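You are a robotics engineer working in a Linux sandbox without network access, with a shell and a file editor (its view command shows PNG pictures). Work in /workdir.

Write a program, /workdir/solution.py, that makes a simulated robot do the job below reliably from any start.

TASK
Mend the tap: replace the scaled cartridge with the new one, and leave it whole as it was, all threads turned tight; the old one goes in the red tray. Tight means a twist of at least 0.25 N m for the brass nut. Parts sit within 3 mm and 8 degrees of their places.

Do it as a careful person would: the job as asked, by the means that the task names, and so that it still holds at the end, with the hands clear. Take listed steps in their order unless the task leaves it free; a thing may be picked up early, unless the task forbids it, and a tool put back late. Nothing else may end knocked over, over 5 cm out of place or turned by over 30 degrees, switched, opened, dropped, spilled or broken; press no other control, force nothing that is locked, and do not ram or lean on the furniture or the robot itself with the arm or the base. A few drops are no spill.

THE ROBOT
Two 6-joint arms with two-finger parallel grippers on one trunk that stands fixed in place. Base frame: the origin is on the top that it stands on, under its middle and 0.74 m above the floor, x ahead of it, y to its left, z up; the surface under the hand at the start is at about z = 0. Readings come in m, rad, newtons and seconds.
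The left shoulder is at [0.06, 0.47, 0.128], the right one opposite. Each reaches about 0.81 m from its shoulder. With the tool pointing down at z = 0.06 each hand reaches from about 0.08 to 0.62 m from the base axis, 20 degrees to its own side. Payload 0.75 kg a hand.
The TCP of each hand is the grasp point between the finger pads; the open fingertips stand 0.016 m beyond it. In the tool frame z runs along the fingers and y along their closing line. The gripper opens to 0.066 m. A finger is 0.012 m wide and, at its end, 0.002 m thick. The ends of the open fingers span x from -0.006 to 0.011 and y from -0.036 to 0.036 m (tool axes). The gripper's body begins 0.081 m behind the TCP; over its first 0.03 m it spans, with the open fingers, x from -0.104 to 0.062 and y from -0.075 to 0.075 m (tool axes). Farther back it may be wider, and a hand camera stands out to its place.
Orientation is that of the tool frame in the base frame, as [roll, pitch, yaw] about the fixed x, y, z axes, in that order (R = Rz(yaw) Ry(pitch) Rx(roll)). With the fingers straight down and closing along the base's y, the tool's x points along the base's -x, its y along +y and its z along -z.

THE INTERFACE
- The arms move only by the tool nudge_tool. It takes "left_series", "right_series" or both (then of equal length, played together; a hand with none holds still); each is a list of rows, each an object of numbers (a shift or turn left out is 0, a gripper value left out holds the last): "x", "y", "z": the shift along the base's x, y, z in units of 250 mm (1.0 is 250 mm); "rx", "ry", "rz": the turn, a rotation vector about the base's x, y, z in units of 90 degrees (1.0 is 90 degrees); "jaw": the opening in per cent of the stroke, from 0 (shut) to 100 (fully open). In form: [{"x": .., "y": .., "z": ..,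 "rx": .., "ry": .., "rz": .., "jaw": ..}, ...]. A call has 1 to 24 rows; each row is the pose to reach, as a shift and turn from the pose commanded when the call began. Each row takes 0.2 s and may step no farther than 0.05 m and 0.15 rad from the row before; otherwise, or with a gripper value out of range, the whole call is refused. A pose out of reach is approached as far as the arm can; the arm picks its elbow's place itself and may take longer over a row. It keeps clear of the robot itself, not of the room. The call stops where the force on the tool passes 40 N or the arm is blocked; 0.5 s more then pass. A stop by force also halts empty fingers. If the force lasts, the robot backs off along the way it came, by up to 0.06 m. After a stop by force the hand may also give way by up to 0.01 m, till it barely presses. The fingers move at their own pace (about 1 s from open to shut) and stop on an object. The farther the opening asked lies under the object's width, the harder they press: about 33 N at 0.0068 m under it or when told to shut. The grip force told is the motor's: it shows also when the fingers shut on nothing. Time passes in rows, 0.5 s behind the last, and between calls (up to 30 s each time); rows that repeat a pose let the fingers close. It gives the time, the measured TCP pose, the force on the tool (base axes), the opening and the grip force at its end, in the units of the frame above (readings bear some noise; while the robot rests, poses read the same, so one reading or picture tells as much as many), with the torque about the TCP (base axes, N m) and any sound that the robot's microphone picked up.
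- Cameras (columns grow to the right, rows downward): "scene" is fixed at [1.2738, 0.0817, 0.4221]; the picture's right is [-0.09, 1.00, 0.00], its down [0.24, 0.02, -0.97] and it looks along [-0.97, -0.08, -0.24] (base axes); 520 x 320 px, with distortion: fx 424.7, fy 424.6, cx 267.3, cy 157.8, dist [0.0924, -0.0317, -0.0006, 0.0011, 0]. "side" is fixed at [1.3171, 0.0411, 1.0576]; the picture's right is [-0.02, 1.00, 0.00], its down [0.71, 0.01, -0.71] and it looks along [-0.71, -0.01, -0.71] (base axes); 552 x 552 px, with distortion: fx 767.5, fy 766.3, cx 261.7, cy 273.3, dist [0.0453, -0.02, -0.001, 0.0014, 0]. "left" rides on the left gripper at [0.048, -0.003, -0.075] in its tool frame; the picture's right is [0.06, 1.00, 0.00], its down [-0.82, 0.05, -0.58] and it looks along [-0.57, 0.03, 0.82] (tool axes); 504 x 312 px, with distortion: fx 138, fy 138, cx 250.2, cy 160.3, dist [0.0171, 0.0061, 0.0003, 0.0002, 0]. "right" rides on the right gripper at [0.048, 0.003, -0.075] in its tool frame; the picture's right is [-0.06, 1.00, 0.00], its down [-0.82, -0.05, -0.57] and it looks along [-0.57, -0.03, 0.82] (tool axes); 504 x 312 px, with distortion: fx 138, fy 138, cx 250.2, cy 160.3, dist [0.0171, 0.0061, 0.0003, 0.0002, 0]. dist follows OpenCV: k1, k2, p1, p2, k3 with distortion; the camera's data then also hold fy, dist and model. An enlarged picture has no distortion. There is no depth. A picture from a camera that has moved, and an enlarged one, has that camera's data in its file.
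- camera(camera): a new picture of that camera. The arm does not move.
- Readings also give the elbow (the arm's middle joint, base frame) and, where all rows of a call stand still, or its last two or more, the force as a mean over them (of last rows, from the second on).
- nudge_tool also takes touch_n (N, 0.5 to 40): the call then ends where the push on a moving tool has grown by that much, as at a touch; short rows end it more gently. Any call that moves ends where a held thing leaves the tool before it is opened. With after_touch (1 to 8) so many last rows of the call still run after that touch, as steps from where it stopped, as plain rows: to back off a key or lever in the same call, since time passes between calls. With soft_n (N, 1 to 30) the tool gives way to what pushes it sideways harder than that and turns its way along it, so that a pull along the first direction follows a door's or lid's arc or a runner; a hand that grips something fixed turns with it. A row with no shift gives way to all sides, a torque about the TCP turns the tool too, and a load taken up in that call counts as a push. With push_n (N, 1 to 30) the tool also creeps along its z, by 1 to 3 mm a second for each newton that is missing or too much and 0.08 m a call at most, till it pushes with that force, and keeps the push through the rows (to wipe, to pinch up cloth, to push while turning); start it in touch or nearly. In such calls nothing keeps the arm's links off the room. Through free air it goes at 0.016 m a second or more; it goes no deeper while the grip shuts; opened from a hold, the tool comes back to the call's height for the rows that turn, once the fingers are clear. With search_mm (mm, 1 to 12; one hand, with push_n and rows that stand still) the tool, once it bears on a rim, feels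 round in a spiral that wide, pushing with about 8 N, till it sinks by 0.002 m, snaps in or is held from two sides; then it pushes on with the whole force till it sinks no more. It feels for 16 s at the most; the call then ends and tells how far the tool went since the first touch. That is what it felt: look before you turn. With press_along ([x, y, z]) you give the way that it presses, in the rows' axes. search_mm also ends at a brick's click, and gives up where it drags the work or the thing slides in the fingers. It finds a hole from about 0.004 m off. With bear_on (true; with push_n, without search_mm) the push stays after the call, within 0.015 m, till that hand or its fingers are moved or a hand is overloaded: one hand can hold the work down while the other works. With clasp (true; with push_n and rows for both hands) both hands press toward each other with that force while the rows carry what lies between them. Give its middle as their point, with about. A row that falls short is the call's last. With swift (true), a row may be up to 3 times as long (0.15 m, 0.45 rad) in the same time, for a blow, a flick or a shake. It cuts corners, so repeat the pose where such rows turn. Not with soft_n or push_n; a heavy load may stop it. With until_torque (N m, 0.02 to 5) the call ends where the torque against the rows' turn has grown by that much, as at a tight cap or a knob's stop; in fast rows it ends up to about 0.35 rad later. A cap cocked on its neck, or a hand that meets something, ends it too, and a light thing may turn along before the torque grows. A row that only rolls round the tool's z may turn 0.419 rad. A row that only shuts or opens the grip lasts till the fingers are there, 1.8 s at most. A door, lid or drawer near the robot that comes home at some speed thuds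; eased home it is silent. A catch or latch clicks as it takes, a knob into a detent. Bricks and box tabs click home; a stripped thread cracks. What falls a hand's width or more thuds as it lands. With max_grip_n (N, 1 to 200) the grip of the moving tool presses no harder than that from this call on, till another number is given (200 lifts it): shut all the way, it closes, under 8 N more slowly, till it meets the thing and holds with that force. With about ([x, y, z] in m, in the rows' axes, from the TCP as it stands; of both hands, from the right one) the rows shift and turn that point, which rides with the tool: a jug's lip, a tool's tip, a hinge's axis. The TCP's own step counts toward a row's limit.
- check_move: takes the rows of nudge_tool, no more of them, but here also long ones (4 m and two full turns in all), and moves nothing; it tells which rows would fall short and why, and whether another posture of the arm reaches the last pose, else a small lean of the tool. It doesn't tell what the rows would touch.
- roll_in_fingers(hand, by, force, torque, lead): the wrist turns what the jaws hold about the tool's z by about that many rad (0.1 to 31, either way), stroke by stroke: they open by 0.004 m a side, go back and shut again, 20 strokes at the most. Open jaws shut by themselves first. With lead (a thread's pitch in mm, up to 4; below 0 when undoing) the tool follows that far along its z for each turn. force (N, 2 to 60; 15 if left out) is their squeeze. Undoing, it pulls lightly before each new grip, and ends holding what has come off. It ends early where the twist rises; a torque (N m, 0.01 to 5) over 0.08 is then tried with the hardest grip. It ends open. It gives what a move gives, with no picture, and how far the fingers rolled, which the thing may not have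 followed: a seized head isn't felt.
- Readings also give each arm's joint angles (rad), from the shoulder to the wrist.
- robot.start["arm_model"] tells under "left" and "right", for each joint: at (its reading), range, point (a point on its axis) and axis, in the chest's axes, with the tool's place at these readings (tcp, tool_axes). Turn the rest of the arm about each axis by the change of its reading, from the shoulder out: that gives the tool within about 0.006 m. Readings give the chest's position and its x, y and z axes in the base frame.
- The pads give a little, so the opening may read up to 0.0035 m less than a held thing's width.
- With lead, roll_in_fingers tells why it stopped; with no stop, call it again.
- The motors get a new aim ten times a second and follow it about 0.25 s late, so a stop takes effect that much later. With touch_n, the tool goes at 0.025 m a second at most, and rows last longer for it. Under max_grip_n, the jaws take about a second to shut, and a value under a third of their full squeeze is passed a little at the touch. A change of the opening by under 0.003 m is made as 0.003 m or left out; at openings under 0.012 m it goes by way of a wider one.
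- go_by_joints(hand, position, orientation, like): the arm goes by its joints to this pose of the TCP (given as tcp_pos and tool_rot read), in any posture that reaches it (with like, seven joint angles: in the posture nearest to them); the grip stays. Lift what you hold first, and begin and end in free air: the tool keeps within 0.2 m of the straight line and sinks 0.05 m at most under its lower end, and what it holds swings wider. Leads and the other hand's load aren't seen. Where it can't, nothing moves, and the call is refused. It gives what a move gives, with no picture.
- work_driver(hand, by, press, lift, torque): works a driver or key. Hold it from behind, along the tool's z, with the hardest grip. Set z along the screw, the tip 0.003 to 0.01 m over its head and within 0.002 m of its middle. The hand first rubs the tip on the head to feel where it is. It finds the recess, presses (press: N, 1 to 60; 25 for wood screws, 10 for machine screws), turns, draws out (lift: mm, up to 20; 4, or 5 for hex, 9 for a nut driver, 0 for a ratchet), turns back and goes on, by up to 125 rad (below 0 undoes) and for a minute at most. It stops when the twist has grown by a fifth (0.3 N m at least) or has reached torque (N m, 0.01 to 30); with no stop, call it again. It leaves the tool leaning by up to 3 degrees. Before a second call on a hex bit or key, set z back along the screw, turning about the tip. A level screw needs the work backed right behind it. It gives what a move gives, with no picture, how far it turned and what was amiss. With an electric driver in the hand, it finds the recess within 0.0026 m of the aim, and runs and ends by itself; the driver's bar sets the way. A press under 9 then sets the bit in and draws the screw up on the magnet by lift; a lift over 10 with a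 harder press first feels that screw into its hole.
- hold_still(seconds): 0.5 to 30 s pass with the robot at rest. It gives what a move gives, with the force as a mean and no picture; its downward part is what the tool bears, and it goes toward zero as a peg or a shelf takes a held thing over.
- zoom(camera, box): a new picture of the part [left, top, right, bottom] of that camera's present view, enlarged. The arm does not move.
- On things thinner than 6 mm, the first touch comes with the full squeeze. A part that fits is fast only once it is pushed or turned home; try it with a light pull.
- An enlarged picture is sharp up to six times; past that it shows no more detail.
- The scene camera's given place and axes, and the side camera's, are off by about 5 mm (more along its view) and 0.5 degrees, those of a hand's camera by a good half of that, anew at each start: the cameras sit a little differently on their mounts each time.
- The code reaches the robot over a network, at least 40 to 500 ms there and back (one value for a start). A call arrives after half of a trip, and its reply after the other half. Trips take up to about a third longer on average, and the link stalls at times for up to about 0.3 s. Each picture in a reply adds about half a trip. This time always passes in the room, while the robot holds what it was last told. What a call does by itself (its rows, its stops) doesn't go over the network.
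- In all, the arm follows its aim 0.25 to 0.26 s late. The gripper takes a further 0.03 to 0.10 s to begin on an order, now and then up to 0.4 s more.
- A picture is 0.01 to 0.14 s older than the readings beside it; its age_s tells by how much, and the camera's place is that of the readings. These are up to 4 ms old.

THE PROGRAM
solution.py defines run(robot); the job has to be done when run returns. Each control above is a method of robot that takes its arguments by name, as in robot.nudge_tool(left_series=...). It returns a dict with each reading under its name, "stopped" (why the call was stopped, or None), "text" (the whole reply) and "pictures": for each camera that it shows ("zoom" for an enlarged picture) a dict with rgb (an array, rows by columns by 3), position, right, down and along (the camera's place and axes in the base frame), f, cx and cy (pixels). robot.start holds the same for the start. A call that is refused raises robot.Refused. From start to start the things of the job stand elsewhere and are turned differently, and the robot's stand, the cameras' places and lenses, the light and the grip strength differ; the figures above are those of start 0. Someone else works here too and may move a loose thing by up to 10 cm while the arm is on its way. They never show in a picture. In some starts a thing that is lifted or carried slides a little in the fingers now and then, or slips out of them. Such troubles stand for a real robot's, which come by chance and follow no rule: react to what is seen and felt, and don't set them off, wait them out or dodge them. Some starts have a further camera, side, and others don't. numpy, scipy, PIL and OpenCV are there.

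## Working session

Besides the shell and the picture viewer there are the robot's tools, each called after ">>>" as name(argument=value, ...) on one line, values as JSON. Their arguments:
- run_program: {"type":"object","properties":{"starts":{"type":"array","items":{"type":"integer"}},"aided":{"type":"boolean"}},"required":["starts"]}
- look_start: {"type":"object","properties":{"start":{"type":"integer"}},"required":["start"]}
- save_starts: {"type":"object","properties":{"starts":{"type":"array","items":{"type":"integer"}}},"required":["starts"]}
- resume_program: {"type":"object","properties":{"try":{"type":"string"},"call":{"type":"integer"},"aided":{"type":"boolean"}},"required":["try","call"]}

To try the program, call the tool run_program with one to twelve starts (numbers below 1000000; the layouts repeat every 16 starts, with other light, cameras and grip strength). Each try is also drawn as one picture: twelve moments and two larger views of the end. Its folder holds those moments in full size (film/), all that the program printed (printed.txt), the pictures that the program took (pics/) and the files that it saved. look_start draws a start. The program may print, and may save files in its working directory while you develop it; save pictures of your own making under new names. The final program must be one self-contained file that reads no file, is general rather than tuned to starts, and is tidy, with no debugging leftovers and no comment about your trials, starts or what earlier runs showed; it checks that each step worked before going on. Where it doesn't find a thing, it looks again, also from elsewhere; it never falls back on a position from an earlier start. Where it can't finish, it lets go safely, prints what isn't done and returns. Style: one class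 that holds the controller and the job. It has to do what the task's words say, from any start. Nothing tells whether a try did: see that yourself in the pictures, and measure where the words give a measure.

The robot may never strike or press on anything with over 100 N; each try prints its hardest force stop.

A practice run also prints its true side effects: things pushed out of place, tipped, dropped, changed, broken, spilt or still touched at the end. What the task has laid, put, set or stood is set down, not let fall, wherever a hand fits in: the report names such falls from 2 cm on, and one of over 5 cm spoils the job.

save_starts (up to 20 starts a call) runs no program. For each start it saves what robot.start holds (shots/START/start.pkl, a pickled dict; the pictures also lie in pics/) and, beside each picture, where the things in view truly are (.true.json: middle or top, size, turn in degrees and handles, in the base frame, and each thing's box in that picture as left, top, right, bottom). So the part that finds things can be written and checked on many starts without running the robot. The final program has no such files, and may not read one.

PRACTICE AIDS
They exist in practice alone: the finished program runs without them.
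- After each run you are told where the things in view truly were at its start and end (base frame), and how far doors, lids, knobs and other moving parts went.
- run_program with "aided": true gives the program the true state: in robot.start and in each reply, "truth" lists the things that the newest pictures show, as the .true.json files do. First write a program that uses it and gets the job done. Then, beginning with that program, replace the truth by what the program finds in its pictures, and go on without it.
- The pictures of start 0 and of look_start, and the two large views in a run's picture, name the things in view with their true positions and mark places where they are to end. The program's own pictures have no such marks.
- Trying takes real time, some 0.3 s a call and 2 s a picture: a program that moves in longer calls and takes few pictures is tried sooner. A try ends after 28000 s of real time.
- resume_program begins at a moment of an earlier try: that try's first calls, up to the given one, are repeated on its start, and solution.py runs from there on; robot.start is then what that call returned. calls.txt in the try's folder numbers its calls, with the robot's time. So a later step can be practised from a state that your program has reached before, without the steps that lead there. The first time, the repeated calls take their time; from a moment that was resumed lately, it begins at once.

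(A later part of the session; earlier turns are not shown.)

```bash
cd /workdir; cat src/3_arm.py; cat src/4_plan.py
```

```text
class TapMender:
    """Knows where the arms and the things are, moves the hands and does the job."""

    def __init__(self, robot):
        self.robot, self.now, self.sounds = robot, robot.start, ""
        self.arms = {hand: self.arm_geometry(hand) for hand in ("left", "right")}
        self.state = np.zeros(STATES)
        self.cov = np.diag(np.concatenate(list(SPREADS.values()))) ** 2
        self.shots = dict(robot.start["pictures"])
        self.mount = {hand: inv(self.read_pose(hand)) @ self.given_pose(self.shots[hand]) for hand in self.arms}
        self.last_joints = {hand: self.joints(hand) for hand in self.arms}
        self.hand = self.worker = None
        self.aim, self.tied, self.bias = None, False, np.zeros((2, 6))
        self.on_tap = ["old cartridge", "nut", "dome", "lever"]
        self.loose, self.heights, self.leaflet = {}, {}, None
        self.held, self.hold, self.held_width = None, None, 0.0

    def call(self, control, **args):
        try:
            reply = getattr(self.robot, control)(**args)
        except self.robot.Refused as refusal:
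            raise Retry(f"{control} was refused: {refusal}")
        if "right_tcp_pos" in reply:
            self.now = reply
            self.sounds += "".join(line for line in reply["text"].splitlines() if line.startswith("heard"))
        return reply

    # ---- The arms ----

    def arm_geometry(self, hand):
        model = self.now["arm_model"][hand]
        chest = pose(np.array(self.now["chest axes"]).T, self.now["chest position"])
        live = np.flatnonzero(length(np.array(model["axis"])) > 0.5)
        return dict(live=live, at=np.array(model["at"])[live], points=put(chest, model["point"])[live],
                    axes=unit(np.array(model["axis"])[live] @ chest[:3, :3].T),
                    tool=chest @ rigid(model["tool_axes"], model["tcp"]))

    def shoulder(self, hand):
        return self.arms[hand]["points"][1]

    def forward(self, hand, q):
        """The tool's pose and the joints' points and axes."""
        arm, T, points, axes = self.arms[hand], np.eye(4), [], []
        for point, axis, angle in zip(arm["points"], arm["axes"], q - arm["at"]):
            points.append(put(T, point))
            axes.append(T[:3, :3] @ axis)
            R = rot(axis * angle)
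            T = T @ pose(R, point - R @ point)
        return T @ arm["tool"], np.array(points), np.array(axes)

    def inverse(self, hand, goal, q):
        """The joint angles near q that bring the tool to the goal, or None."""
        q = np.array(q, float)
        for _ in range(60):
            T, points, axes = self.forward(hand, q)
            error = gap(T, goal)
            if np.abs(error).max() < 2e-5:
                return np.r_[q[:5], (q[5] + np.pi) % TURN - np.pi]
            J = np.vstack([np.cross(axes, T[:3, 3] - points).T, axes.T])
            step = np.linalg.solve(J.T @ J + 1e-6 * np.eye(6), J.T @ error)
            q += step * min(1, 0.25 / np.abs(step[:5]).max(), 1 / np.abs(step).max())
        return None

    def read_pose(self, hand):
        return pose(Rotation.from_euler("xyz", self.now[hand + "_tool_rot"]).as_matrix(), self.now[hand + "_tcp_pos"])

    def joints(self, hand):
        """The joints as read, to the finer resolution of the tool's reading."""
        q = np.array(self.now[hand + "_joint angles"])[self.arms[hand]["live"]]
        fine = self.inverse(hand, self.read_pose(hand), q)
        return q if fine is None or np.abs(fine - q).max() > 0.05 else fine

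    def tool(self):
        """Where the hand in use truly is."""
        return self.forward(self.hand, self.joints(self.hand) + self.state[AT[self.hand]])[0]

    def opening(self):
        return self.now[self.hand + "_gripper_width"]

    def joints_for(self, goal, near):
        """What the joints will read when the hand in use is truly at the goal."""
        offsets = self.state[AT[self.hand]]
        q = self.inverse(self.hand, goal, near + offsets)
        if q is None:
            raise Retry("a pose is out of reach")
        return q - offsets

    # ---- Moving. The robot takes steps from the pose last commanded, which is kept as the aim. ----

    def nudge(self, steps, jaw=None, **how):
        """Plays rows of nudges from the aim; tells why the call was stopped, if it was."""
        rows = [dict(zip(("x", "y", "z", "rx", "ry", "rz"), map(float, step / np.repeat([0.25, np.pi / 2], 3))))
                for step in steps]
        if jaw is not None:
            rows = [dict(row, jaw=100 * jaw / JAW) for row in rows]
        stop = self.call("nudge_tool", **{self.hand + "_series": rows}, **how)["stopped"]
        if not stop:
            self.aim = nudged(self.aim, steps[-1])
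        else:
            self.aim, self.tied = self.read_pose(self.hand) if "the measured one" in stop else self.resting_aim(), False
        return stop

    def set_jaw(self, opening):
        self.nudge([np.zeros(6)], opening)

    def slack(self, q):
        points = self.forward(self.hand, q)[1]
        return SLACK + length((points[4] - points[1])[:2]) * SLACK_PER_M + self.bias

    def resting_aim(self):
        """The command under which the arm stays where it is."""
        q = self.joints(self.hand)
        return self.forward(self.hand, q + self.slack(q).mean(0))[0]

    def tie(self):
        """Commands the present pose outright, so that the aim is known exactly again."""
        aim, like = self.resting_aim(), np.zeros(7)
        like[self.arms[self.hand]["live"]] = self.joints(self.hand)
        with suppress(Retry):
            stop = self.call("go_by_joints", hand=self.hand, position=aim[:3, 3].tolist(), like=like.tolist(),
                             orientation=Rotation.from_matrix(aim[:3, :3]).as_euler("xyz").tolist())["stopped"]
            self.aim, self.tied = aim, not stop

    def follow(self, path, jaw=None, touching=False):
        """Leads the joints along a path, allowing for their friction and sag. In free air it
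        learns from where they stop, and leaves the command where they don't creep."""
        q = self.joints(self.hand)
        if np.abs(path[-1] - q)[:3].max() > 0.1:
            self.bias *= 0.3
        back, on = self.slack(q)
        aim = self.inverse(self.hand, self.aim, q)
        share = np.full(6, 0.5) if aim is None else ((aim - q - back) / (on - back)).clip(0, 1)
        aims = []
        for to in path:
            share, q = (share + (to - q) / 0.001).clip(0, 1), to
            back, on = self.slack(q)
            aims.append(self.forward(self.hand, q + back + share * (on - back))[0])
        aims += [aims[-1], aims[-1], aims[-1] if touching else self.forward(self.hand, q + (back + on) / 2)[0]]
        rows = [self.aim]
        for aim in aims:
            step = gap(rows[-1], aim)
            parts = int(max(length(step[:3]) / 0.045, length(step[3:]) / 0.14)) + 1
            rows += list(nudged(rows[-1], np.linspace(0, step, parts + 1)[1:]))
        for part in np.array_split(rows[1:], (len(rows) + 20) // 22):
            stop = self.nudge([gap(self.aim, T) for T in part], jaw)
            if stop:
                return stop
        if not touching:
            self.bias += 0.5 * (q - self.joints(self.hand)).clip(-0.005, 0.005) * [share == 0, share == 1]
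        return None

    def move(self, goal, step=0.015, touching=False):
        """Goes straight to the goal, slowing toward its end."""
        start, path = self.tool(), [self.joints(self.hand)]
        way = gap(start, goal)
        count = int(max(length(way[:3]) / step, length(way[3:]) / 0.08)) + 1
        for share in np.sin(np.linspace(0, np.pi / 2, count + 1)[1:]):
            path.append(self.joints_for(nudged(start, way * share), path[-1]))
        return self.follow(path[1:], touching=touching)

    def relax(self):
        self.follow([self.joints(self.hand)])

    def settle(self, goal):
        for _ in range(3):
            error = gap(self.tool(), goal)
            if length(error[:2]) < 0.0007 and abs(error[2]) < 0.0015 and length(error[3:]) < 0.012:
                break
            if self.move(goal):
                raise Retry("the hand met something")

    def bear_down(self, force):
        """Presses straight down with about that force, then eases off."""
        q = self.joints(self.hand)
        T, points, axes = self.forward(self.hand, q)
        give = np.cross(axes, T[:3, 3] - points) @ (-force * UP) / STIFFNESS
        self.follow(np.linspace(q, q + give, 7)[1:], touching=True)
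        self.relax()

    def roll(self):
        """The wrist's roll, anticlockwise as seen from above."""
        arm = self.arms[self.hand]
        return -self.joints(self.hand)[5] * np.sign(arm["axes"][5] @ arm["tool"][:3, 2])

    def spin(self, angle, step=0.4, **how):
        """Rolls the wrist alone, anticlockwise as seen from above."""
        calls = int(abs(angle) / step / 22) + 1
        shares = np.r_[np.linspace(0, 1, int(abs(angle) / step / calls) + 2)[1:], 1]
        for _ in range(calls):
            stop = self.nudge(np.outer(shares, np.r_[0, 0, 0, -self.aim[:3, 2] * angle / calls]), **how)
            if stop:
                return stop
        return None

    def raised(self, T, z):
        """The pose T lifted to the height z, leaning outward as far as the reach and the elbow ask for."""
        if z <= T[2, 3]:
            return T
        side = unit(np.cross(T[:3, 3] - self.shoulder(self.hand), UP))
        poses = nudged(lifted(T, z - T[2, 3]), np.outer(np.arange(0, 1, 0.01), np.r_[0, 0, 0, side]))
        spare, elbow, wrist = self.posture(self.hand, poses)[:3]
        return poses[np.argmax(np.minimum(spare, self.arm_room(self.hand, elbow, wrist)).clip(None, 0.007))]

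    def travel(self, goal, jaw=None):
        """Goes up, across and down to the goal, at the lowest height that clears everything."""
        if not self.tied:
            self.tie()
        start, offsets, best = self.tool(), self.state[AT[self.hand]], (-np.inf, None, None)
        for level in np.arange(min(start[2, 3], goal[2, 3]), 0.4, 0.02):
            try:
                first = self.joints_for(self.raised(start, level), self.joints(self.hand))
                last = self.joints_for(self.raised(goal, level), first)
            except Retry:
                continue
            count = int(np.abs((last - first) * [1, 1, 1, 0.5, 0.5, 0.5]).max() / 0.045) + 2
            across = first + np.outer(0.5 - 0.5 * np.cos(np.linspace(0, np.pi, count + 1)), last - first)
            tools = np.array([self.forward(self.hand, q + offsets)[0] for q in across])
            margin = self.passage(tools)
            if margin > best[0]:
                best = margin, level, across
            if margin > 0:
                break
        margin, level, across = best
        if margin < -0.015:
            raise Retry("no clear way")
        path = self.shaft(start, level, across[0])[::-1] + list(across) + self.shaft(goal, level, across[-1])
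        if self.follow(path, jaw):
            self.check_hold()
            raise Retry("the arm was stopped on its way")

    def shaft(self, T, level, q):
        """The joints' path from the level, where they read q, straight down to the pose T."""
        path, drop = [q], level - T[2, 3]
        if drop <= 0:
            return []
        for share in np.linspace(0, np.pi, int(drop / 0.015) + 3)[1:]:
            path.append(self.joints_for(self.raised(T, T[2, 3] + drop * (0.5 + 0.5 * np.cos(share))), path[-1]))
        return path

    def use(self, hand):
        """Puts the hand in use aside and goes on with the other."""
        if hand != self.hand:
            if self.hand:
                self.stand_aside()
            self.hand, self.tied, self.bias = hand, False, np.zeros((2, 6))
            self.aim = self.resting_aim()

    def stand_aside(self):
        shoulder = self.shoulder(self.hand)
        heading = -0.5 * np.sign(shoulder[1])
        self.travel(down(vector(*(shoulder[:2] + 0.25 * vector(np.cos(heading), np.sin(heading))), 0.325), heading), JAW)

    # ---- Where things are, and where there is room ----

    def where(self, box):
        return flat(*self.state[AT[box]])

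    def seat(self, name):
        return lifted(self.where("plate"), PARTS[name].seat)

    def pose_of(self, name):
        if name == self.held:
            return self.tool() @ self.hold
        if name in self.on_tap:
            return self.seat(name)
        attitude, place = self.loose[name]
        return self.resting(name, attitude, place)

    def floor(self, xy):
        """The height of what a thing stands on at these places."""
        z = np.zeros(xy.shape[:-1])
        for box, top in (("mat", MAT_TOP), ("plate", PLATE_TOP), ("tray", TRAY_FLOOR)):
            there = put(inv(self.where(box)), vector(xy[..., 0], xy[..., 1], 0))[..., :2]
            z = np.where((np.abs(there) < np.array(BOXES[box][:2]) / 2).all(-1), top, z)
        return z

    def ground(self, place):
        """Level frames on the floor at these places (x, y, yaw)."""
        return flat(*np.moveaxis(place, -1, 0), self.floor(place[..., :2]))

    def resting(self, name, attitude, place):
        return self.ground(place) @ attitude_pose(PARTS[name], attitude)

    def solids(self, but=()):
        """Everything that stands on the table, as pairs of a pose and a solid."""
        things = [(self.where("plate"), TAP_SOLIDS), (self.where("tray"), TRAY_SOLIDS)]
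        things += [(self.pose_of(name), PARTS[name].solids) for name in self.on_tap + list(self.loose) if name not in but]
        return [(T, solid) for T, solids in things for solid in solids]

    def clearance(self, P, but=()):
        """How far the points keep off the things, the leaflet and the robot's trunk."""
        Q = put(inv(self.leaflet), P) - LEAFLET_SLOPE
        ups = unit(np.array([LEAFLET_SLOPE, LEAFLET_PROP]))
        outs = np.cross([[1, 0, 0], [-1, 0, 0]], ups)
        across = np.where((Q @ ups.T > 0).all(-1), length(Q[..., 1:]), (Q @ outs.T).max(-1))
        leaflet = np.maximum(across, np.abs(Q[..., 0]) - LEAFLET_WIDTH / 2 - 0.005) - 0.004
        least = np.minimum(leaflet, length(P[..., :2]) - 0.055)
        for T, solid in self.solids(but):
            least = np.minimum(least, distance(solid, put(inv(T), P), overhang=T[2, 2] < 0.9))
        return least

    def posture(self, hand, tools):
        """For tool poses: the reach to spare, the elbow, the wrist, and the wrist's bend and roll."""
        wrist = tools[..., :3, 3] - WRIST * tools[..., :3, 2]
        span = length(wrist - self.shoulder(hand))
        way = unit(wrist - self.shoulder(hand))
        along = (UPPER_ARM ** 2 - FOREARM ** 2 + span ** 2) / (2 * span)
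        out = np.sqrt((UPPER_ARM ** 2 - along ** 2).clip(0))
        elbow = self.shoulder(hand) + way * along[..., None] + unit(UP - way * way[..., 2:]) * out[..., None]
        forearm = unit(wrist - elbow)
        hinge = np.cross(forearm, tools[..., :3, 2])
        bend = np.arccos(dot(forearm, tools[..., :3, 2]).clip(-1, 1))
        roll = np.arctan2(dot(hinge, tools[..., :3, 0]), dot(hinge, tools[..., :3, 1]))
        return np.minimum(0.6 - span, span - 0.18), elbow, wrist, bend, roll

    def arm_room(self, hand, elbow, wrist):
        """How far the arm's links keep off the things. The upper arm is cranked upward."""
        shoulder = self.shoulder(hand)
        way = elbow - shoulder
        crank = shoulder + 0.72 * way + 0.044 * unit(np.cross(np.cross(way, UP), way))
        links = [np.linspace(a, b, 8, axis=1) for a, b in (((crank + shoulder) / 2, crank), (crank, elbow), (elbow, wrist))]
        return self.clearance(np.hstack(links)).min(1) - 0.02

    def ease(self, hand, tools, but=()):
        """Above 0 for tool poses that the open hand can take; the higher, the roomier and plainer."""
        spare, elbow, wrist, bend, roll = self.posture(hand, tools)
        margin = np.minimum(spare, 0.1 * np.min([2.15 - bend, bend - 0.3, ROLL_LIMIT - np.abs(roll)], 0))
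        able, points = margin > -0.005, hand_points(JAW)
        margin[able] = np.minimum(margin[able], self.arm_room(hand, elbow[able], wrist[able]))
        able = margin > -0.005
        P = put(tools[able], points)
        room = np.minimum(self.clearance(P, but), P[..., 2] + 0.15 * points[:, 2]).min(1) - 0.003
        margin[able] = np.minimum(margin[able], room)
        effort = 0.005 * np.arccos(-tools[..., 2, 2].clip(-1, 1)) + 0.0004 * np.abs(roll)
        return np.where(margin > 0, np.minimum(margin, 0.012) + 0.01 - effort, margin)

    def passage(self, tools):
        """Above 0 if the hand and what it holds pass well clear of everything along these poses."""
        points = hand_points(JAW)
        if self.held:
            points = np.vstack([points] + [put(self.hold, outline(solid)) for solid in PARTS[self.held].solids])
        P = put(tools, points)
        room = np.minimum(self.clearance(P), P[..., 2] - MAT_TOP).min(1)
        near = np.minimum(length(tools[:, :3, 3] - tools[0, :3, 3]), length(tools[:, :3, 3] - tools[-1, :3, 3]))
        arm = self.arm_room(self.hand, *self.posture(self.hand, tools)[1:3])
        return min((room - np.minimum(0.002 + 0.5 * near, 0.02)).min(), arm.min())

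    @staticmethod
    def grasps(name, attitude, steep):
        """Ways to take a resting part, as tool poses over the floor under it, leaning by steep at most.
        Those in one row hold the part alike, thanks to its symmetry."""
        part, leans = PARTS[name], np.arange(-6, 7) * 0.15
        alike = attitude == UPRIGHT and part.period < TURN
        headings = around(2 if not alike else 4 if part.period else 24)
        lean, heading = grid(leans[np.abs(leans) <= steep + 1e-6], headings).T
        tools = down({UPRIGHT: part.grip, LYING: part.radius}[attitude] * UP, heading, lean)
        return tools.reshape(-1, len(headings) if alike else 1, 4, 4)

    def berths(self, name, attitude, step=0.01):
        """The free places (x, y, yaw) for a part: in the tray for the old cartridge; for the others on
        the mat, or on the table just behind and beside it."""
        part = PARTS[name]
        if name == "old cartridge":
            T, spots = self.where("tray"), grid(*[np.linspace(-half, half, 5) for half in (0.014, 0.024)], around(12))
            return vector(*put(T, spots * [1, 1, 0])[:, :2].T, spots[:, 2] + yaw_of(T))
        T, corner = self.where("mat"), np.array(BOXES["mat"][:2]) / 2 - part.radius - 0.003
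        spots = grid(*[np.arange(end + 0.12, -end, -step) for end in corner], around(12))
        places = vector(*put(T, spots * [1, 1, 0])[:, :2].T, spots[:, 2] + yaw_of(T))
        under = self.floor(put(self.ground(places), circle(0.002 + part.radius + 0.015 * (attitude == LYING), 0, 8))[..., :2])
        places = places[(np.ptp(under, axis=1) == 0) & (under[:, 0] <= MAT_TOP)]
        return places[self.room_around(name, self.resting(name, attitude, places)) > 0.008]

    def room_around(self, name, poses):
        points = np.vstack([outline(solid)[::3] for solid in PARTS[name].solids])
        return self.clearance(put(poses, points), [name]).min(1)

    def crowding(self, name, poses):
        """The cost of these poses for a loose part: it had best stand free on the mat near the tap,
        and take up little of the room that the parts still on the tap will need."""
        xy = poses[:, :2, 3]
        cost = 0.004 * (self.floor(xy) < MAT_TOP) + 0.005 * length(xy - self.state[AT["plate"]][:2])
        cost += 0.3 * (0.03 - self.room_around(name, poses)).clip(0)
        if "old cartridge" in self.on_tap and name != "nut":
            places = self.berths("dome", UPRIGHT, 0.02)
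            tools = self.ground(places) @ down(PARTS["dome"].grip * UP, 0, 0.15)
            spots = np.unique(tools[self.ease(self.worker, tools, [name, "lever"]) > 0, :3, 3].round(2) * [1, 1, 0], axis=0)
            covered = np.any([distance(solid, put(inv(poses), spots)) < 0.045 for solid in PARTS[name].solids], 0)
            cost += 0.015 * covered.sum(1) / max(len(spots), 1)
        return cost

    def pairing(self, hand, but, source, tools, targets, cost=0.0):
        """The best of the tool poses for a part at source, and the best of the targets for it then:
        their ease, the tool pose and the target's index."""
        here, best = self.ease(hand, tools, but), (-np.inf, -np.inf, None, None)
        for row in np.argsort(-here.max(1)):
            ease, tool = here[row].max(), tools[row, here[row].argmax()]
            if ease <= min(best[1], 0):
                break
            there = self.ease(hand, targets @ inv(source) @ tool, but)
            least = np.minimum(ease, there)
            merit = np.where(least > 0, 1 + ease + there - cost, least)
            if merit.max() > best[0]:
                best = merit.max(), least[merit.argmax()], tool, merit.argmax()
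        return best[1:]
```

```bash
cd /workdir; cat src/5_see.py
```

```text
    # ---- Seeing ----

    @staticmethod
    def given_pose(shot):
        return rigid([shot["right"], shot["down"], shot["along"]], shot["position"])

    def picture(self, camera, shot):
        rgb = np.asarray(shot["rgb"], np.float32)
        f, c = np.array([shot["f"], shot.get("fy", shot["f"])]), np.array([shot["cx"], shot["cy"]]) - 0.5
        pic = dict(camera=camera, rgb=rgb, f=f, c=c, dist=np.array(shot.get("dist", np.zeros(5)), float),
                   field=1.3 * ((np.maximum(c, rgb.shape[1::-1] - c) / f) ** 2).sum(), given=self.given_pose(shot))
        if camera in self.arms:
            pic.update(q=self.joints(camera), opening=self.now[camera + "_gripper_width"])
        self.place_camera(pic, self.state)
        pic["mask"] = self.hidden(pic, [])
        return pic

    def look(self, camera):
        return self.picture(camera, self.call("camera", camera=camera)["pictures"][camera])

    def close_up(self, camera, point, radius):
        """An enlarged picture of what lies within that radius of the point."""
        wide = self.picture(camera, self.shots[camera])
        size = np.array(wide["rgb"].shape[1::-1])
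        uv = project(wide, point + radius * np.vstack([np.eye(3), -np.eye(3)]))
        half = size * np.clip((np.ptp(uv, axis=0) / size).max(), 0.18, 1) / 2
        middle = ((uv.min(0) + uv.max(0)) / 2).clip(half, size - half)
        box = np.r_[middle - half, middle + half].round().astype(int).tolist()
        return self.picture(camera, self.call("zoom", camera=camera, box=box)["pictures"]["zoom"])

    def place_camera(self, pic, state):
        """Sets the picture's camera pose by that state; gives how it moves with the state."""
        camera, moves = pic["camera"], np.zeros((6, STATES))
        if camera in self.arms:
            tool, points, axes = self.forward(camera, pic["q"] + state[AT[camera]])
            eye = state[AT[camera + " eye"]]
            pic["tool"] = nudged(tool, state[AT["jitter"]])
            pic["T"] = pic["tool"] @ self.mount[camera] @ pose(rot(eye[3:]), eye[:3])
            moves[:, AT[camera]] = np.vstack([np.cross(points, axes).T, axes.T])
            moves[:, AT[camera + " eye"]] = twists(pic["T"])
            moves[:, AT["jitter"]] = twists(pose(p=tool[:3, 3]))
        else:
            pic["T"] = pic["given"] @ pose(rot(state[AT[camera]][3:]), state[AT[camera]][:3])
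            moves[:, AT[camera]] = twists(pic["T"])
        return moves

    @staticmethod
    def hidden(pic, solids):
        """A mask of what the fingers and these solids cover."""
        mask = np.zeros(pic["rgb"].shape[:2], np.uint8)
        for T, solid in solids:
            paint(mask, pic, put(T, outline(solid)))
        if "tool" in pic:
            for side in (-1, 1):
                paint(mask, pic, put(pic["tool"], (FINGER + [0, pic["opening"] / 2, 0]) * [1, side, 1]))
        return mask

    def register(self, pic, reaches=(10, 5, 3)):
        """Corrects the state by the boxes' edges in a picture, sought within so many pixels in turn.
        Gives, for each box, how many edge points agree and how many were in view."""
        camera, before, cov = pic["camera"], self.state, self.cov.copy()
        cov[AT["jitter"], AT["jitter"]] = np.diag(SPREADS["jitter"]) ** 2
        if camera in self.arms:
            moved = np.abs(pic["q"] - self.last_joints[camera])[:5].sum()
            cov[AT[camera], AT[camera]] += np.eye(6) * 0.002 ** 2 * moved
            self.last_joints[camera] = pic["q"]
        tall = [(T, solid) for T, solid in self.solids() if solid not in (TAP_SOLIDS[0], TRAY_SOLIDS[0])]
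        tall += [(self.pose_of(self.held), solid) for solid in PARTS[self.held].solids] if self.held else []
        state, agreed = before.copy(), {}
        for reach in reaches:
            self.place_camera(pic, state)
            mask = cv2.dilate(self.hidden(pic, tall), np.ones((5, 5)))
            edges = {box: find_edges(pic, box, flat(*state[AT[box]]), reach, mask) for box in BOXES}
            for spread in np.maximum(reach / np.array([3, 6, 9]) - 0.3, 0.4):
                moves = self.place_camera(pic, state)
                H, b = np.zeros((STATES, STATES)), np.zeros(STATES)
                for box, (E, at, normal, in_view) in edges.items():
                    agreed[box] = 0, in_view
                    if len(E) < 6:
                        continue
                    T, side = flat(*state[AT[box]]), E[:, 10].astype(int)
                    error, rate = edge_errors(pic, T, E, at, normal)
                    J = -rate @ moves
                    J[:, AT[box]] += rate @ twists(pose(p=T[:3, 3]))[:, [0, 1, 5]]
                    shared = np.bincount(side)[side] * (0.18 if box == "tray" else 0.03)
                    weight = 1 / (1 + (error / (1.5 * spread)) ** 2) / (spread ** 2 + shared)
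                    H += J.T @ (J * weight[:, None])
                    b += J.T @ (weight * (J @ (state - before) - error))
                    agreed[box] = int((np.abs(error) < 1).sum()), in_view
                after = np.linalg.solve(np.eye(STATES) + cov @ H, cov)
                state = before + after @ b
        state[AT["jitter"]] = after[AT["jitter"], :] = after[:, AT["jitter"]] = 0
        self.state, self.cov = state, (after + after.T) / 2
        self.place_camera(pic, state)
        return agreed

    def doubt(self, box, shift, turn):
        """Allows that a box may have moved by about so much."""
        self.cov[AT[box], AT[box]] += np.diag([shift, shift, turn]) ** 2

    def see(self):
        """A new picture from the hand in use, by which the hand finds where it is."""
        pic = self.look(self.hand)
        self.register(pic)
        return pic

    def fixed_cameras(self):
        return [camera for camera in self.shots if camera not in self.arms]

    def find_work_place(self, pics):
        """Finds the mat with the tap and the tray on it in the fixed cameras' pictures; tells whether it did."""
        def place(x):
            return flat(*x.T)

        look, seeds = LOOKS["work place"], grid(np.arange(0.1, 0.7, 0.025), np.arange(-0.5, 0.5, 0.025), around(48))
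        state, cov = self.state, self.cov
        for seed in shortlist(pics, look, place, seeds, 0.02, 0.05, 8):
            x = polish(pics, look, place, seed, [0.012, 0.012, 0.06])[1]
            self.state, together = state.copy(), np.zeros((STATES, 3))
            for box, middle in (("plate", [0, 0, 0]), ("mat", [0.015, -0.005, 0]), ("tray", [-0.175, 0.025, 0])):
                dx, dy, _ = rot([0, 0, x[2]]) @ middle
                self.state[AT[box]] = x + [dx, dy, 0]
                together[AT[box]] = np.array([[1, 0, -dy], [0, 1, dx], [0, 0, 1]]) * [0.02, 0.02, 0.06]
            self.cov = cov + together @ together.T
            agreed, in_view = np.sum([self.register(pic, (14, 7, 4, 3))["mat"] for pic in pics], 0)
            if agreed > max(0.55 * in_view, 50):
                return True
            self.state, self.cov = state, cov
            for pic in pics:
                self.place_camera(pic, state)
        return False

    def find_leaflet(self, pics):
        """Finds the leaflet behind the mat. Unseen, it is taken to stand right at the mat's edge."""
        def place(x):
            return self.where("mat") @ flat(*x.T)

        for pic in pics:
            self.place_camera(pic, self.state)
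        look, edge = LOOKS["leaflet"], BOXES["mat"][1] / 2
        seeds = grid(np.arange(-0.3, 0.3, 0.012), edge + np.arange(0, 0.2, 0.012), np.arange(-0.5, 0.51, 0.05))
        score, x = max((polish([pic], look, place, seed, [0.008, 0.008, 0.04]) for pic in pics
                        for seed in shortlist([pic], look, place, seeds, 0.012, 0.03, 2)), key=lambda found: found[0])
        showing = [pic for pic in pics if rating([pic], look, place(x[None]), 0.01) > 0.45]
        if score > 0.55 and showing:
            self.leaflet = place(polish(showing, look, place, x, [0.008, 0.008, 0.04])[1])
        elif self.leaflet is None:
            self.leaflet = place(np.array([0, edge, 0]))

    def spot(self, name, pics, seeds, step, count):
        """The likeliest rests of a loose part among these places, as (likeness, attitude, place)."""
        found = []
        for attitude in (UPRIGHT, LYING) if "cartridge" in name else (UPRIGHT,):
            def place(x):
                return self.resting(name, attitude, x)

            period = TURN if attitude == LYING else PARTS[name].period
            yaws = np.arange(0, period + 1e-9, max(0.2, 20 * step))
            tried = vector(*seeds.T[:, :, None], yaws).reshape(-1, 3)
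            for seed in shortlist(pics, LOOKS[name], place, tried, step, 5 * step, count):
                score, x = polish(pics, LOOKS[name], place, seed, [0.7 * step, 0.7 * step, 0.2 * (period > 0)])
                found.append((score, attitude, x))
        return sorted(found, key=lambda rest: -rest[0])

    def examine(self, name, camera, xy, radius):
        """Looks closely for a loose part within that radius of xy; keeps its place and gives its likeness."""
        part = PARTS[name]
        point = np.r_[xy, self.floor(xy) + part.height / 2]
        pic = self.close_up(camera, point, radius + (0.07 if name == "lever" else 0.035))
        far = length(point - pic["T"][:3, 3])
        pic["mask"] = self.hidden(pic, [(T, solid) for T, solid in self.solids([name]) if solid[5] > 0.03
                                        and length(T[:3, 3] + solid[5] * UP - pic["T"][:3, 3]) < far])
        offsets = np.arange(-radius, radius + 1e-9, 0.002)
        return self.spot(name, [pic], xy + grid(offsets, offsets), 0.002, 2)[0]

    def locate(self, name):
        """Finds a loose part anew from the hand over it; tells whether it is about where it was."""
        self.see()
        score, attitude, place = self.examine(name, self.hand, self.loose[name][1][:2], 0.012)
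        if score > SURE:
            self.loose[name] = attitude, place
        return score > SURE

    def sweep(self, name, pic):
        """Seeks a loose part all over a wide picture and checks the likeliest places closely."""
        pic["mask"] = self.hidden(pic, [(T, solid) for T, solid in self.solids() if solid[5] > 0.03])
        P = put(self.where("mat"), grid(np.arange(-0.36, 0.4, 0.007), np.arange(-0.24, 0.24, 0.007), [0.02]))
        P = P[inside(pic, project(pic, P), 8) & (put(inv(pic["T"]), P)[:, 2] > 0.02)]
        for _, _, place in self.spot(name, [pic], P[:, :2], 0.007, 4)[:4] if len(P) else ():
            score, attitude, place = self.examine(name, pic["camera"], place[:2], 0.012)
            if score > SURE:
                self.loose[name] = attitude, place
                return True
        return False

    def search(self, name):
        """Looks for a part whose place isn't known, from above each end of the mat, with either hand."""
        for hand in sorted(self.arms, key=lambda hand: hand != (self.hand or self.worker)):
            mat = self.where("mat")
            for x, y, heading in ((0.13, 0, -1), (0.13, 0, 1), (-0.13, 0, -1), (-0.13, 0, 1), (0.2, -0.1, -1), (0, -0.1, -1)):
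                point = put(mat, [x, y, 0])
                if length((point - self.shoulder(hand))[:2]) < 0.65:
                    with suppress(Retry):
                        self.take_over(hand, point)
                        self.lookout(point, 0.2, yaw_of(mat) + heading * TURN / 4)
                        if self.sweep(name, self.see()):
                            return
        raise GiveUp(f"the {name} can't be found")

    def check_hold(self):
        """Raises Retry if what was held is gone from the fingers."""
        if self.held and self.opening() < self.held_width - 0.004:
            name, self.held = self.held, None
            raise Retry(f"the {name} slipped out of the fingers")

    def measure_hold(self):
        """Sees how the held part sits between the fingers."""
        self.check_hold()
        pic = self.close_up(self.hand, put(self.pose_of(self.held), PARTS[self.held].height * 0.7 * UP), 0.035)

        def holds(x):
            return pose(rot(vector(0, x[:, 2], 0)), vector(x[:, 0], 0, x[:, 1] + PAD)) @ pose(p=-PAD * UP) @ self.hold

        score, x = polish([pic], LOOKS[self.held], lambda x: pic["tool"] @ holds(x), np.zeros(3), [0.002, 0.003, 0.04], 0.003)
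        if score > SURE:
            self.hold = holds(x[None])[0]

    def height_seen(self, name):
        """The height of a part on the tap, as the scene camera sees it."""
        seat = self.seat(name)
        pic = self.close_up("scene", put(seat, PARTS[name].height / 2 * UP), 0.04)
        return polish([pic], LOOKS[name], lambda x: pose(p=x) @ seat, np.zeros(3), [0.002, 0.002, 0.003], 0.003)[1][2]
```

```bash
cd /workdir; cat src/6_job.py
```

```text
    # ---- Handling ----

    def lookout(self, point, height, heading):
        """Goes to look at a point from above."""
        self.travel(self.raised(down(point * [1, 1, 0], heading), height), JAW)

    def bearing(self, hand, point):
        return np.arctan2(*(point - self.shoulder(hand))[1::-1])

    def survey(self):
        """Finds the work place, and has both hands learn where they truly are."""
        pics = {camera: self.picture(camera, shot) for camera, shot in self.shots.items()}
        fixed = [pics[camera] for camera in self.fixed_cameras()]
        if not self.find_work_place(fixed):
            raise GiveUp("the mat with the tap isn't seen")
        self.find_leaflet(fixed)
        tap = self.where("plate")[:3, 3]
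        self.worker, helper = sorted(self.arms, key=lambda hand: length(self.shoulder(hand) - tap))
        self.use(helper)
        self.use(self.worker)
        self.find_leaflet(fixed + self.get_bearings(tap))

    def get_bearings(self, point):
        """Looks at the work place from well above a point, with the wrist rolled three ways."""
        pics = []
        for height, roll in ((0.26, 0), (0.24, 1.2), (0.22, -1.2)):
            self.lookout(point, height, self.bearing(self.hand, point) + roll)
            pics.append(self.look(self.hand))
            self.register(pics[-1], (10, 5, 3) if roll else (25, 14, 7, 4, 3))
        return pics

    def close_on(self, name, tool):
        """Shuts the fingers on a part, for which they were sent to that pose, and takes it as held."""
        source = self.pose_of(name)
        self.set_jaw(0)
        lying = source[2, 2] < 0.5
        expected = 2 * PARTS[name].radius - 0.001 if lying else PARTS[name].width
        if abs(self.opening() - expected) > 0.0025:
            self.set_jaw(JAW)
            self.move(lifted(self.tool(), 0.03))
            raise Retry(f"the fingers didn't get the {name}")
        planned = inv(tool) @ source
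        self.hold = nudged(planned, gap(planned, inv(self.tool()) @ source) * [1, 0, 1, 0, 1, 0])
        self.held, self.held_width = name, self.opening()
        self.loose.pop(name, None)

    def let_go(self):
        """Opens the fingers where the part stands, and takes the hand up off it."""
        self.check_hold()
        self.relax()
        self.set_jaw(JAW)
        self.held = None
        self.move(self.raised(self.tool(), self.tool()[2, 3] + 0.035))

    def pick_up(self, name, tool):
        """Takes a loose part with that tool pose, after making sure of its place from close by."""
        attitude, place = self.loose[name]
        grasp = inv(self.ground(place)) @ tool
        top = self.floor(place[:2]) + (PARTS[name].height if attitude == UPRIGHT else 2 * PARTS[name].radius)
        self.travel(self.raised(tool, top + 0.035), JAW)
        tool = self.aim_at(name, grasp)
        self.move(self.raised(tool, top + 0.021))
        tool = self.aim_at(name, grasp)
        self.settle(tool)
        self.close_on(name, tool)
        self.move(lifted(self.tool(), 0.015))
        self.measure_hold()

    def aim_at(self, name, grasp):
        """The tool pose for a grasp of a loose part as it is seen now; raises Retry if the part has moved."""
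        attitude, place = self.loose[name]
        if not self.locate(name):
            del self.loose[name]
            raise Retry(f"the {name} isn't where it was")
        now, change = self.loose[name][0], self.loose[name][1] - place
        period = TURN if attitude == LYING else PARTS[name].period
        change[2] = (change[2] + period / 2) % period - period / 2 if period else 0
        self.loose[name] = now, place + change
        if now != attitude or length(change[:2]) > 0.006 or abs(change[2]) > 0.15:
            raise Retry(f"the {name} is to be taken another way")
        return self.ground(place + change) @ grasp

    def set_down(self, attitude, place):
        name, target = self.held, self.resting(self.held, attitude, place)
        self.travel(lifted(target, 0.012) @ inv(self.hold))
        self.see()
        self.measure_hold()
        self.move(lifted(target, -0.002) @ inv(self.hold), 0.006, touching=True)
        self.let_go()
        self.loose[name] = attitude, place

    def entries(self, name):
        """The poses from which a part can go down onto the tap."""
        part = PARTS[name]
        yaws = around(round(TURN / part.period) if part.period else 12)
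        return self.where("plate") @ flat(0, 0, yaws, part.entry + 0.005)

    def way_to_tap(self, name):
        """How the working hand can carry a loose part straight to the tap: ease, tool pose, entry."""
        attitude, place = self.loose[name]
        if attitude != UPRIGHT:
            return -np.inf, None, None
        tools = self.ground(place) @ self.grasps(name, UPRIGHT, STEEPEST[name])
        return self.pairing(self.worker, [name] + self.on_tap, self.pose_of(name), tools, self.entries(name))

    def shift(self, name):
        """Sets a loose part where the working hand can take it, or else one step nearer to that."""
        attitude, place = self.loose[name]
        tools, source = self.ground(place) @ self.grasps(name, attitude, 0.9), self.pose_of(name)
        for goal in (UPRIGHT, attitude):
            places = self.berths(name, goal, 0.02)
            poses, cost = self.resting(name, goal, places), self.drawback(name, goal, places)
            good = np.flatnonzero(cost < 1)
            ways = {hand: self.pairing(hand, [name], source, tools, poses[good], cost[good]) for hand in self.arms}
            hand = max(ways, key=lambda hand: ways[hand][0] * (1.5 if hand == self.hand else 1))
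            ease, tool, k = ways[hand]
            if ease > 0:
                self.take_over(hand, source[:3, 3])
                self.pick_up(name, tool)
                self.set_down(goal, places[good[k]])
                return
        raise GiveUp(f"no hand can get at the {name}")

    def drawback(self, name, attitude, places):
        """How awkward these places are for what comes next: an upright part is to be taken by the
        working hand, a lying one to be taken at a slant from its top end. 1 means not at all."""
        if attitude == UPRIGHT:
            hands, grasps = [self.worker], self.grasps(name, UPRIGHT, STEEPEST[name])[:, ::1 if PARTS[name].period else 6]
        else:
            hands, grasps = self.arms, down(PARTS[name].radius * UP, np.array([0, np.pi]), np.array([-0.75, 0.75]))
        tools = self.ground(places)[:, None] @ grasps.reshape(-1, 4, 4)
        ease = np.max([self.ease(hand, tools, [name]).max(1) for hand in hands], 0)
        return np.where(ease > 0, 0.022 - ease + self.crowding(name, self.resting(name, attitude, places)), 1)

    def take_over(self, hand, point):
        """Goes on with that hand, which first gets its bearings if it hasn't yet."""
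        self.use(hand)
        if np.sqrt(self.cov[AT[hand], AT[hand]][0, 0]) > 0.01:
            self.get_bearings((point + self.where("mat")[:3, 3]) / 2)

    # ---- The steps of the job ----

    def make_ready(self, name):
        """Sees to it that a loose part stands where the working hand can take it to the tap."""
        for _ in range(4):
            if name not in self.loose:
                self.search(name)
            way = self.way_to_tap(name)
            if way[0] > 0:
                return way
            self.shift(name)
        raise Retry(f"the {name} doesn't come within reach")

    def nut_grip(self, roll):
        tap = self.where("plate")[:3, 3]
        return down(tap + ((THREAD_START + PARTS["nut"].seat) / 2 + PARTS["nut"].grip) * UP, self.bearing(self.hand, tap) + roll)

    def reach_onto_tap(self, name, tool):
        """Brings the open fingers down around a part on the tap; the tool pose is in the tap's frame."""
        self.use(self.worker)
        self.travel(self.raised(self.where("plate") @ tool, tool[2, 3] + 0.045), JAW)
        self.see()
        if name not in self.heights:
            self.heights[name] = self.height_seen(name)
        self.move(self.raised(self.where("plate") @ tool, tool[2, 3] + 0.018))
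        self.see()
        self.settle(self.where("plate") @ tool)

    def grip_nut(self, roll):
        """With the fingers around the nut, rolls the wrist there, centres them and shuts them."""
        self.spin(roll - self.roll())
        self.doubt("plate", 0.001, 0.01)
        self.see()
        self.settle(self.nut_grip(roll))
        self.set_jaw(0)
        if abs(self.opening() - PARTS["nut"].width) > 0.0025:
            self.set_jaw(JAW)
            raise Retry("the fingers didn't get the nut")

    def release_nut(self):
        self.relax()
        self.set_jaw(JAW)
        if not self.tied:
            self.tie()

    def undo_nut(self):
        """Turns the nut stroke by stroke until a light pull lifts it."""
        self.reach_onto_tap("nut", inv(self.where("plate")) @ self.nut_grip(0))
        for stroke in range(9):
            self.grip_nut(-ROLL_LIMIT)
            self.spin(2 * ROLL_LIMIT)
            if (stroke + 1) * 2 * ROLL_LIMIT > THREAD_TURNS * TURN:
                before = self.tool()
                self.move(lifted(before, 0.008), touching=True)
                if self.tool()[2, 3] - before[2, 3] > 0.003:
                    self.settle(before)
                    self.release_nut()
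                    return
            self.release_nut()
        raise GiveUp("the nut doesn't come undone")

    def way_from_tap(self, name):
        """How the working hand can carry a part from the tap to a berth: tool pose in the tap's frame, place."""
        places, entry = self.berths(name, UPRIGHT), self.entries(name)[0]
        poses = self.resting(name, UPRIGHT, places)
        cost = 0.1 * length(places[:, :2] - self.state[AT["tray"]][:2]) if name == "old cartridge" else self.crowding(name, poses)
        ease, tool, k = self.pairing(self.worker, [name], entry, entry @ self.grasps(name, UPRIGHT, STEEPEST[name]), poses, cost)
        if ease < -0.005:
            raise GiveUp(f"there is no place for the {name}")
        return inv(self.where("plate")) @ self.seat(name) @ inv(entry) @ tool, places[k]

    def take_off(self, name):
        """Lifts a part off the tap and sets it down: the old cartridge in the tray, the others on the mat."""
        if name == "nut" and name in self.on_tap:
            self.undo_nut()
        if name in self.on_tap:
            tool, place = self.way_from_tap(name)
            self.reach_onto_tap(name, tool)
            self.close_on(name, self.where("plate") @ tool)
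            if name == "nut":
                self.hold = self.hold @ pose(p=(THREAD_START - PARTS[name].seat) * UP)
            self.draw_off(name)
            self.set_down(UPRIGHT, place)

    def draw_off(self, name):
        """Pulls the held part straight up until it is clear of the tap."""
        start = self.tool()
        rise = PARTS[name].entry + 0.005 - self.pose_of(name)[2, 3]
        for extra in (0, 0.012, 0.024, 0.036):
            self.move(self.raised(start, start[2, 3] + rise + extra), 0.008, touching=True)
            self.check_hold()
            if self.tool()[2, 3] - start[2, 3] > rise - 0.004:
                self.on_tap.remove(name)
                self.doubt("plate", 0.001, 0.01)
                self.measure_hold()
                return
        self.let_go()
        raise Retry(f"the {name} doesn't come off")

    def over_tap(self, yaw, z, dx=0.0, dy=0.0):
        """The tool pose that puts the held part at that height over the tap's axis, so turned."""
        return self.where("plate") @ flat(dx, dy, yaw, z) @ inv(self.hold)

    def lower(self, yaw):
        """Lowers the held part toward its seat a little at a time, circling where it rests on a rim.
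        Gives how far above its seat it stays."""
        def height():
            self.check_hold()
            return self.pose_of(self.held)[2, 3]

        rest = THREAD_START if self.held == "nut" else PARTS[self.held].seat
        ring = np.vstack([circle(0.0015, 0, 8), circle(0.003, 0, 12), [[0, 0, 0]]])[:, :2]
        for z in np.linspace(height(), rest - 0.003, int((height() - rest) / 0.007) + 3)[1:]:
            self.move(self.over_tap(yaw, z), 0.006, touching=True)
            if height() - max(z, rest) > 0.0025:
                q = self.joints(self.hand)
                self.follow([self.joints_for(self.over_tap(yaw, z, *offset), q) for offset in ring], touching=True)
                if height() - max(z, rest) > 0.0025:
                    break
        self.relax()
        return height() - rest

    def put_on(self, name):
        """Carries a loose part to the tap and sets it on its seat."""
        _, tool, k = self.make_ready(name)
        self.sounds = ""
        self.use(self.worker)
        self.pick_up(name, tool)
        yaw, entry = yaw_of(inv(self.where("plate")) @ self.entries(name)[k]), PARTS[name].entry + 0.005
        self.travel(self.over_tap(yaw, entry))
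        for _ in range(3):
            for _ in range(2):
                self.see()
                self.measure_hold()
                self.settle(self.over_tap(yaw, entry))
            if self.lower(yaw) < (0.008 if name == "new cartridge" else 0.003):
                break
            self.move(self.over_tap(yaw, entry))
        else:
            raise Retry(f"the {name} doesn't go onto its seat")
        self.let_go()
        self.on_tap.append(name)
        self.doubt("plate", 0.001, 0.01)

    def find_key(self, name):
        """The cartridge's feet straddle a rib only one way round. As long as it stands higher than
        the old one did, it is lifted a little and set in again a quarter turn on."""
        for _ in range(4):
            if self.height_seen(name) - self.heights["old cartridge"] < 0.002:
                return
            seat, turns = self.seat(name), np.array([-1, 1]) * TURN / 4
            _, tool, k = self.pairing(self.hand, [name], seat, seat @ self.grasps(name, UPRIGHT, 0), seat @ flat(0, 0, turns))
            tool = lifted(inv(self.where("plate")) @ tool, 0.004)
            self.reach_onto_tap(name, tool)
            self.close_on(name, self.where("plate") @ tool)
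            self.hold = self.hold @ pose(p=0.004 * UP)
            for yaw in (0, turns[k]):
                self.move(self.over_tap(yaw, PARTS[name].seat + 0.01), touching=True)
            self.lower(turns[k])
            self.let_go()
        raise GiveUp(f"the {name} doesn't sink onto its seat")

    def push_lever_home(self):
        """Presses on the lever's hub with the shut fingers until it snaps onto the stem."""
        top = put(self.seat("lever"), HUB_TOP * UP)
        tool = down(top + PAD * UP, self.bearing(self.hand, top), 0.1)
        self.travel(lifted(tool, 0.015))
        self.set_jaw(0)
        self.settle(lifted(tool, 0.005))
        self.move(tool, touching=True)
        for force in (24, 30, 36):
            if "snap" not in self.sounds:
                self.bear_down(force)
        self.move(self.raised(self.tool(), tool[2, 3] + 0.02))
        if "snap" not in self.sounds:
            raise Retry("the lever doesn't snap on")

    def tighten_nut(self):
        """Turns the nut down until the twist rises, and again from a new grip to be sure."""
        self.reach_onto_tap("nut", inv(self.where("plate")) @ self.nut_grip(0))
        turned, tight = 0.0, False
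        for _ in range(9):
            self.grip_nut(ROLL_LIMIT)
            start = self.roll()
            stop = self.spin(-2 * ROLL_LIMIT, 0.1 if tight else 0.25, until_torque=TIGHT)
            stroke = start - self.roll()
            turned += stroke
            self.release_nut()
            if stop and tight and stroke < 0.5:
                break
            tight = bool(stop)
        else:
            raise GiveUp("the nut doesn't come tight")
        self.move(self.raised(self.tool(), self.tool()[2, 3] + 0.045))

    def attempt(self, step, *args):
        """Runs a step, and begins it again, from a safe state, when it goes amiss."""
        for _ in range(8):
            try:
                self.free_hand()
                return step(*args)
            except Retry as trouble:
                print(f"{trouble}; trying again")
        raise GiveUp("it went amiss too often")

    def free_hand(self):
        """Sets down whatever the hand still holds."""
        if self.held in self.on_tap:
            self.let_go()
        elif self.held:
            name = self.held
            places = self.berths(name, UPRIGHT)
            self.set_down(UPRIGHT, places[self.ease(self.hand, self.resting(name, UPRIGHT, places) @ inv(self.hold)).argmax()])

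    def steps(self):
        return [("find the tap", self.survey),
                ("have the new cartridge at hand", self.make_ready, "new cartridge"),
                ("take the lever off", self.take_off, "lever"),
                ("take the dome off", self.take_off, "dome"),
                ("take the nut off", self.take_off, "nut"),
                ("put the old cartridge in the tray", self.take_off, "old cartridge"),
                ("fit the new cartridge", self.put_on, "new cartridge"),
                ("turn it to its key", self.find_key, "new cartridge"),
                ("put the nut on", self.put_on, "nut"),
                ("tighten the nut", self.tighten_nut),
                ("put the dome on", self.put_on, "dome"),
                ("put the lever on", self.put_on, "lever"),
                ("press the lever home", self.push_lever_home),
                ("take the hands away", self.stand_aside)]

    def mend(self):
        steps = self.steps()
        try:
            while steps:
                self.attempt(*steps[0][1:])
                steps.pop(0)
            print("The tap is mended.")
        except GiveUp as reason:
            print(f"Stopped: {reason}. Not done: {', '.join(step[0] for step in steps)}.")
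            with suppress(Retry):
                self.free_hand()
                self.stand_aside()


def run(robot):
    TapMender(robot).mend()
```

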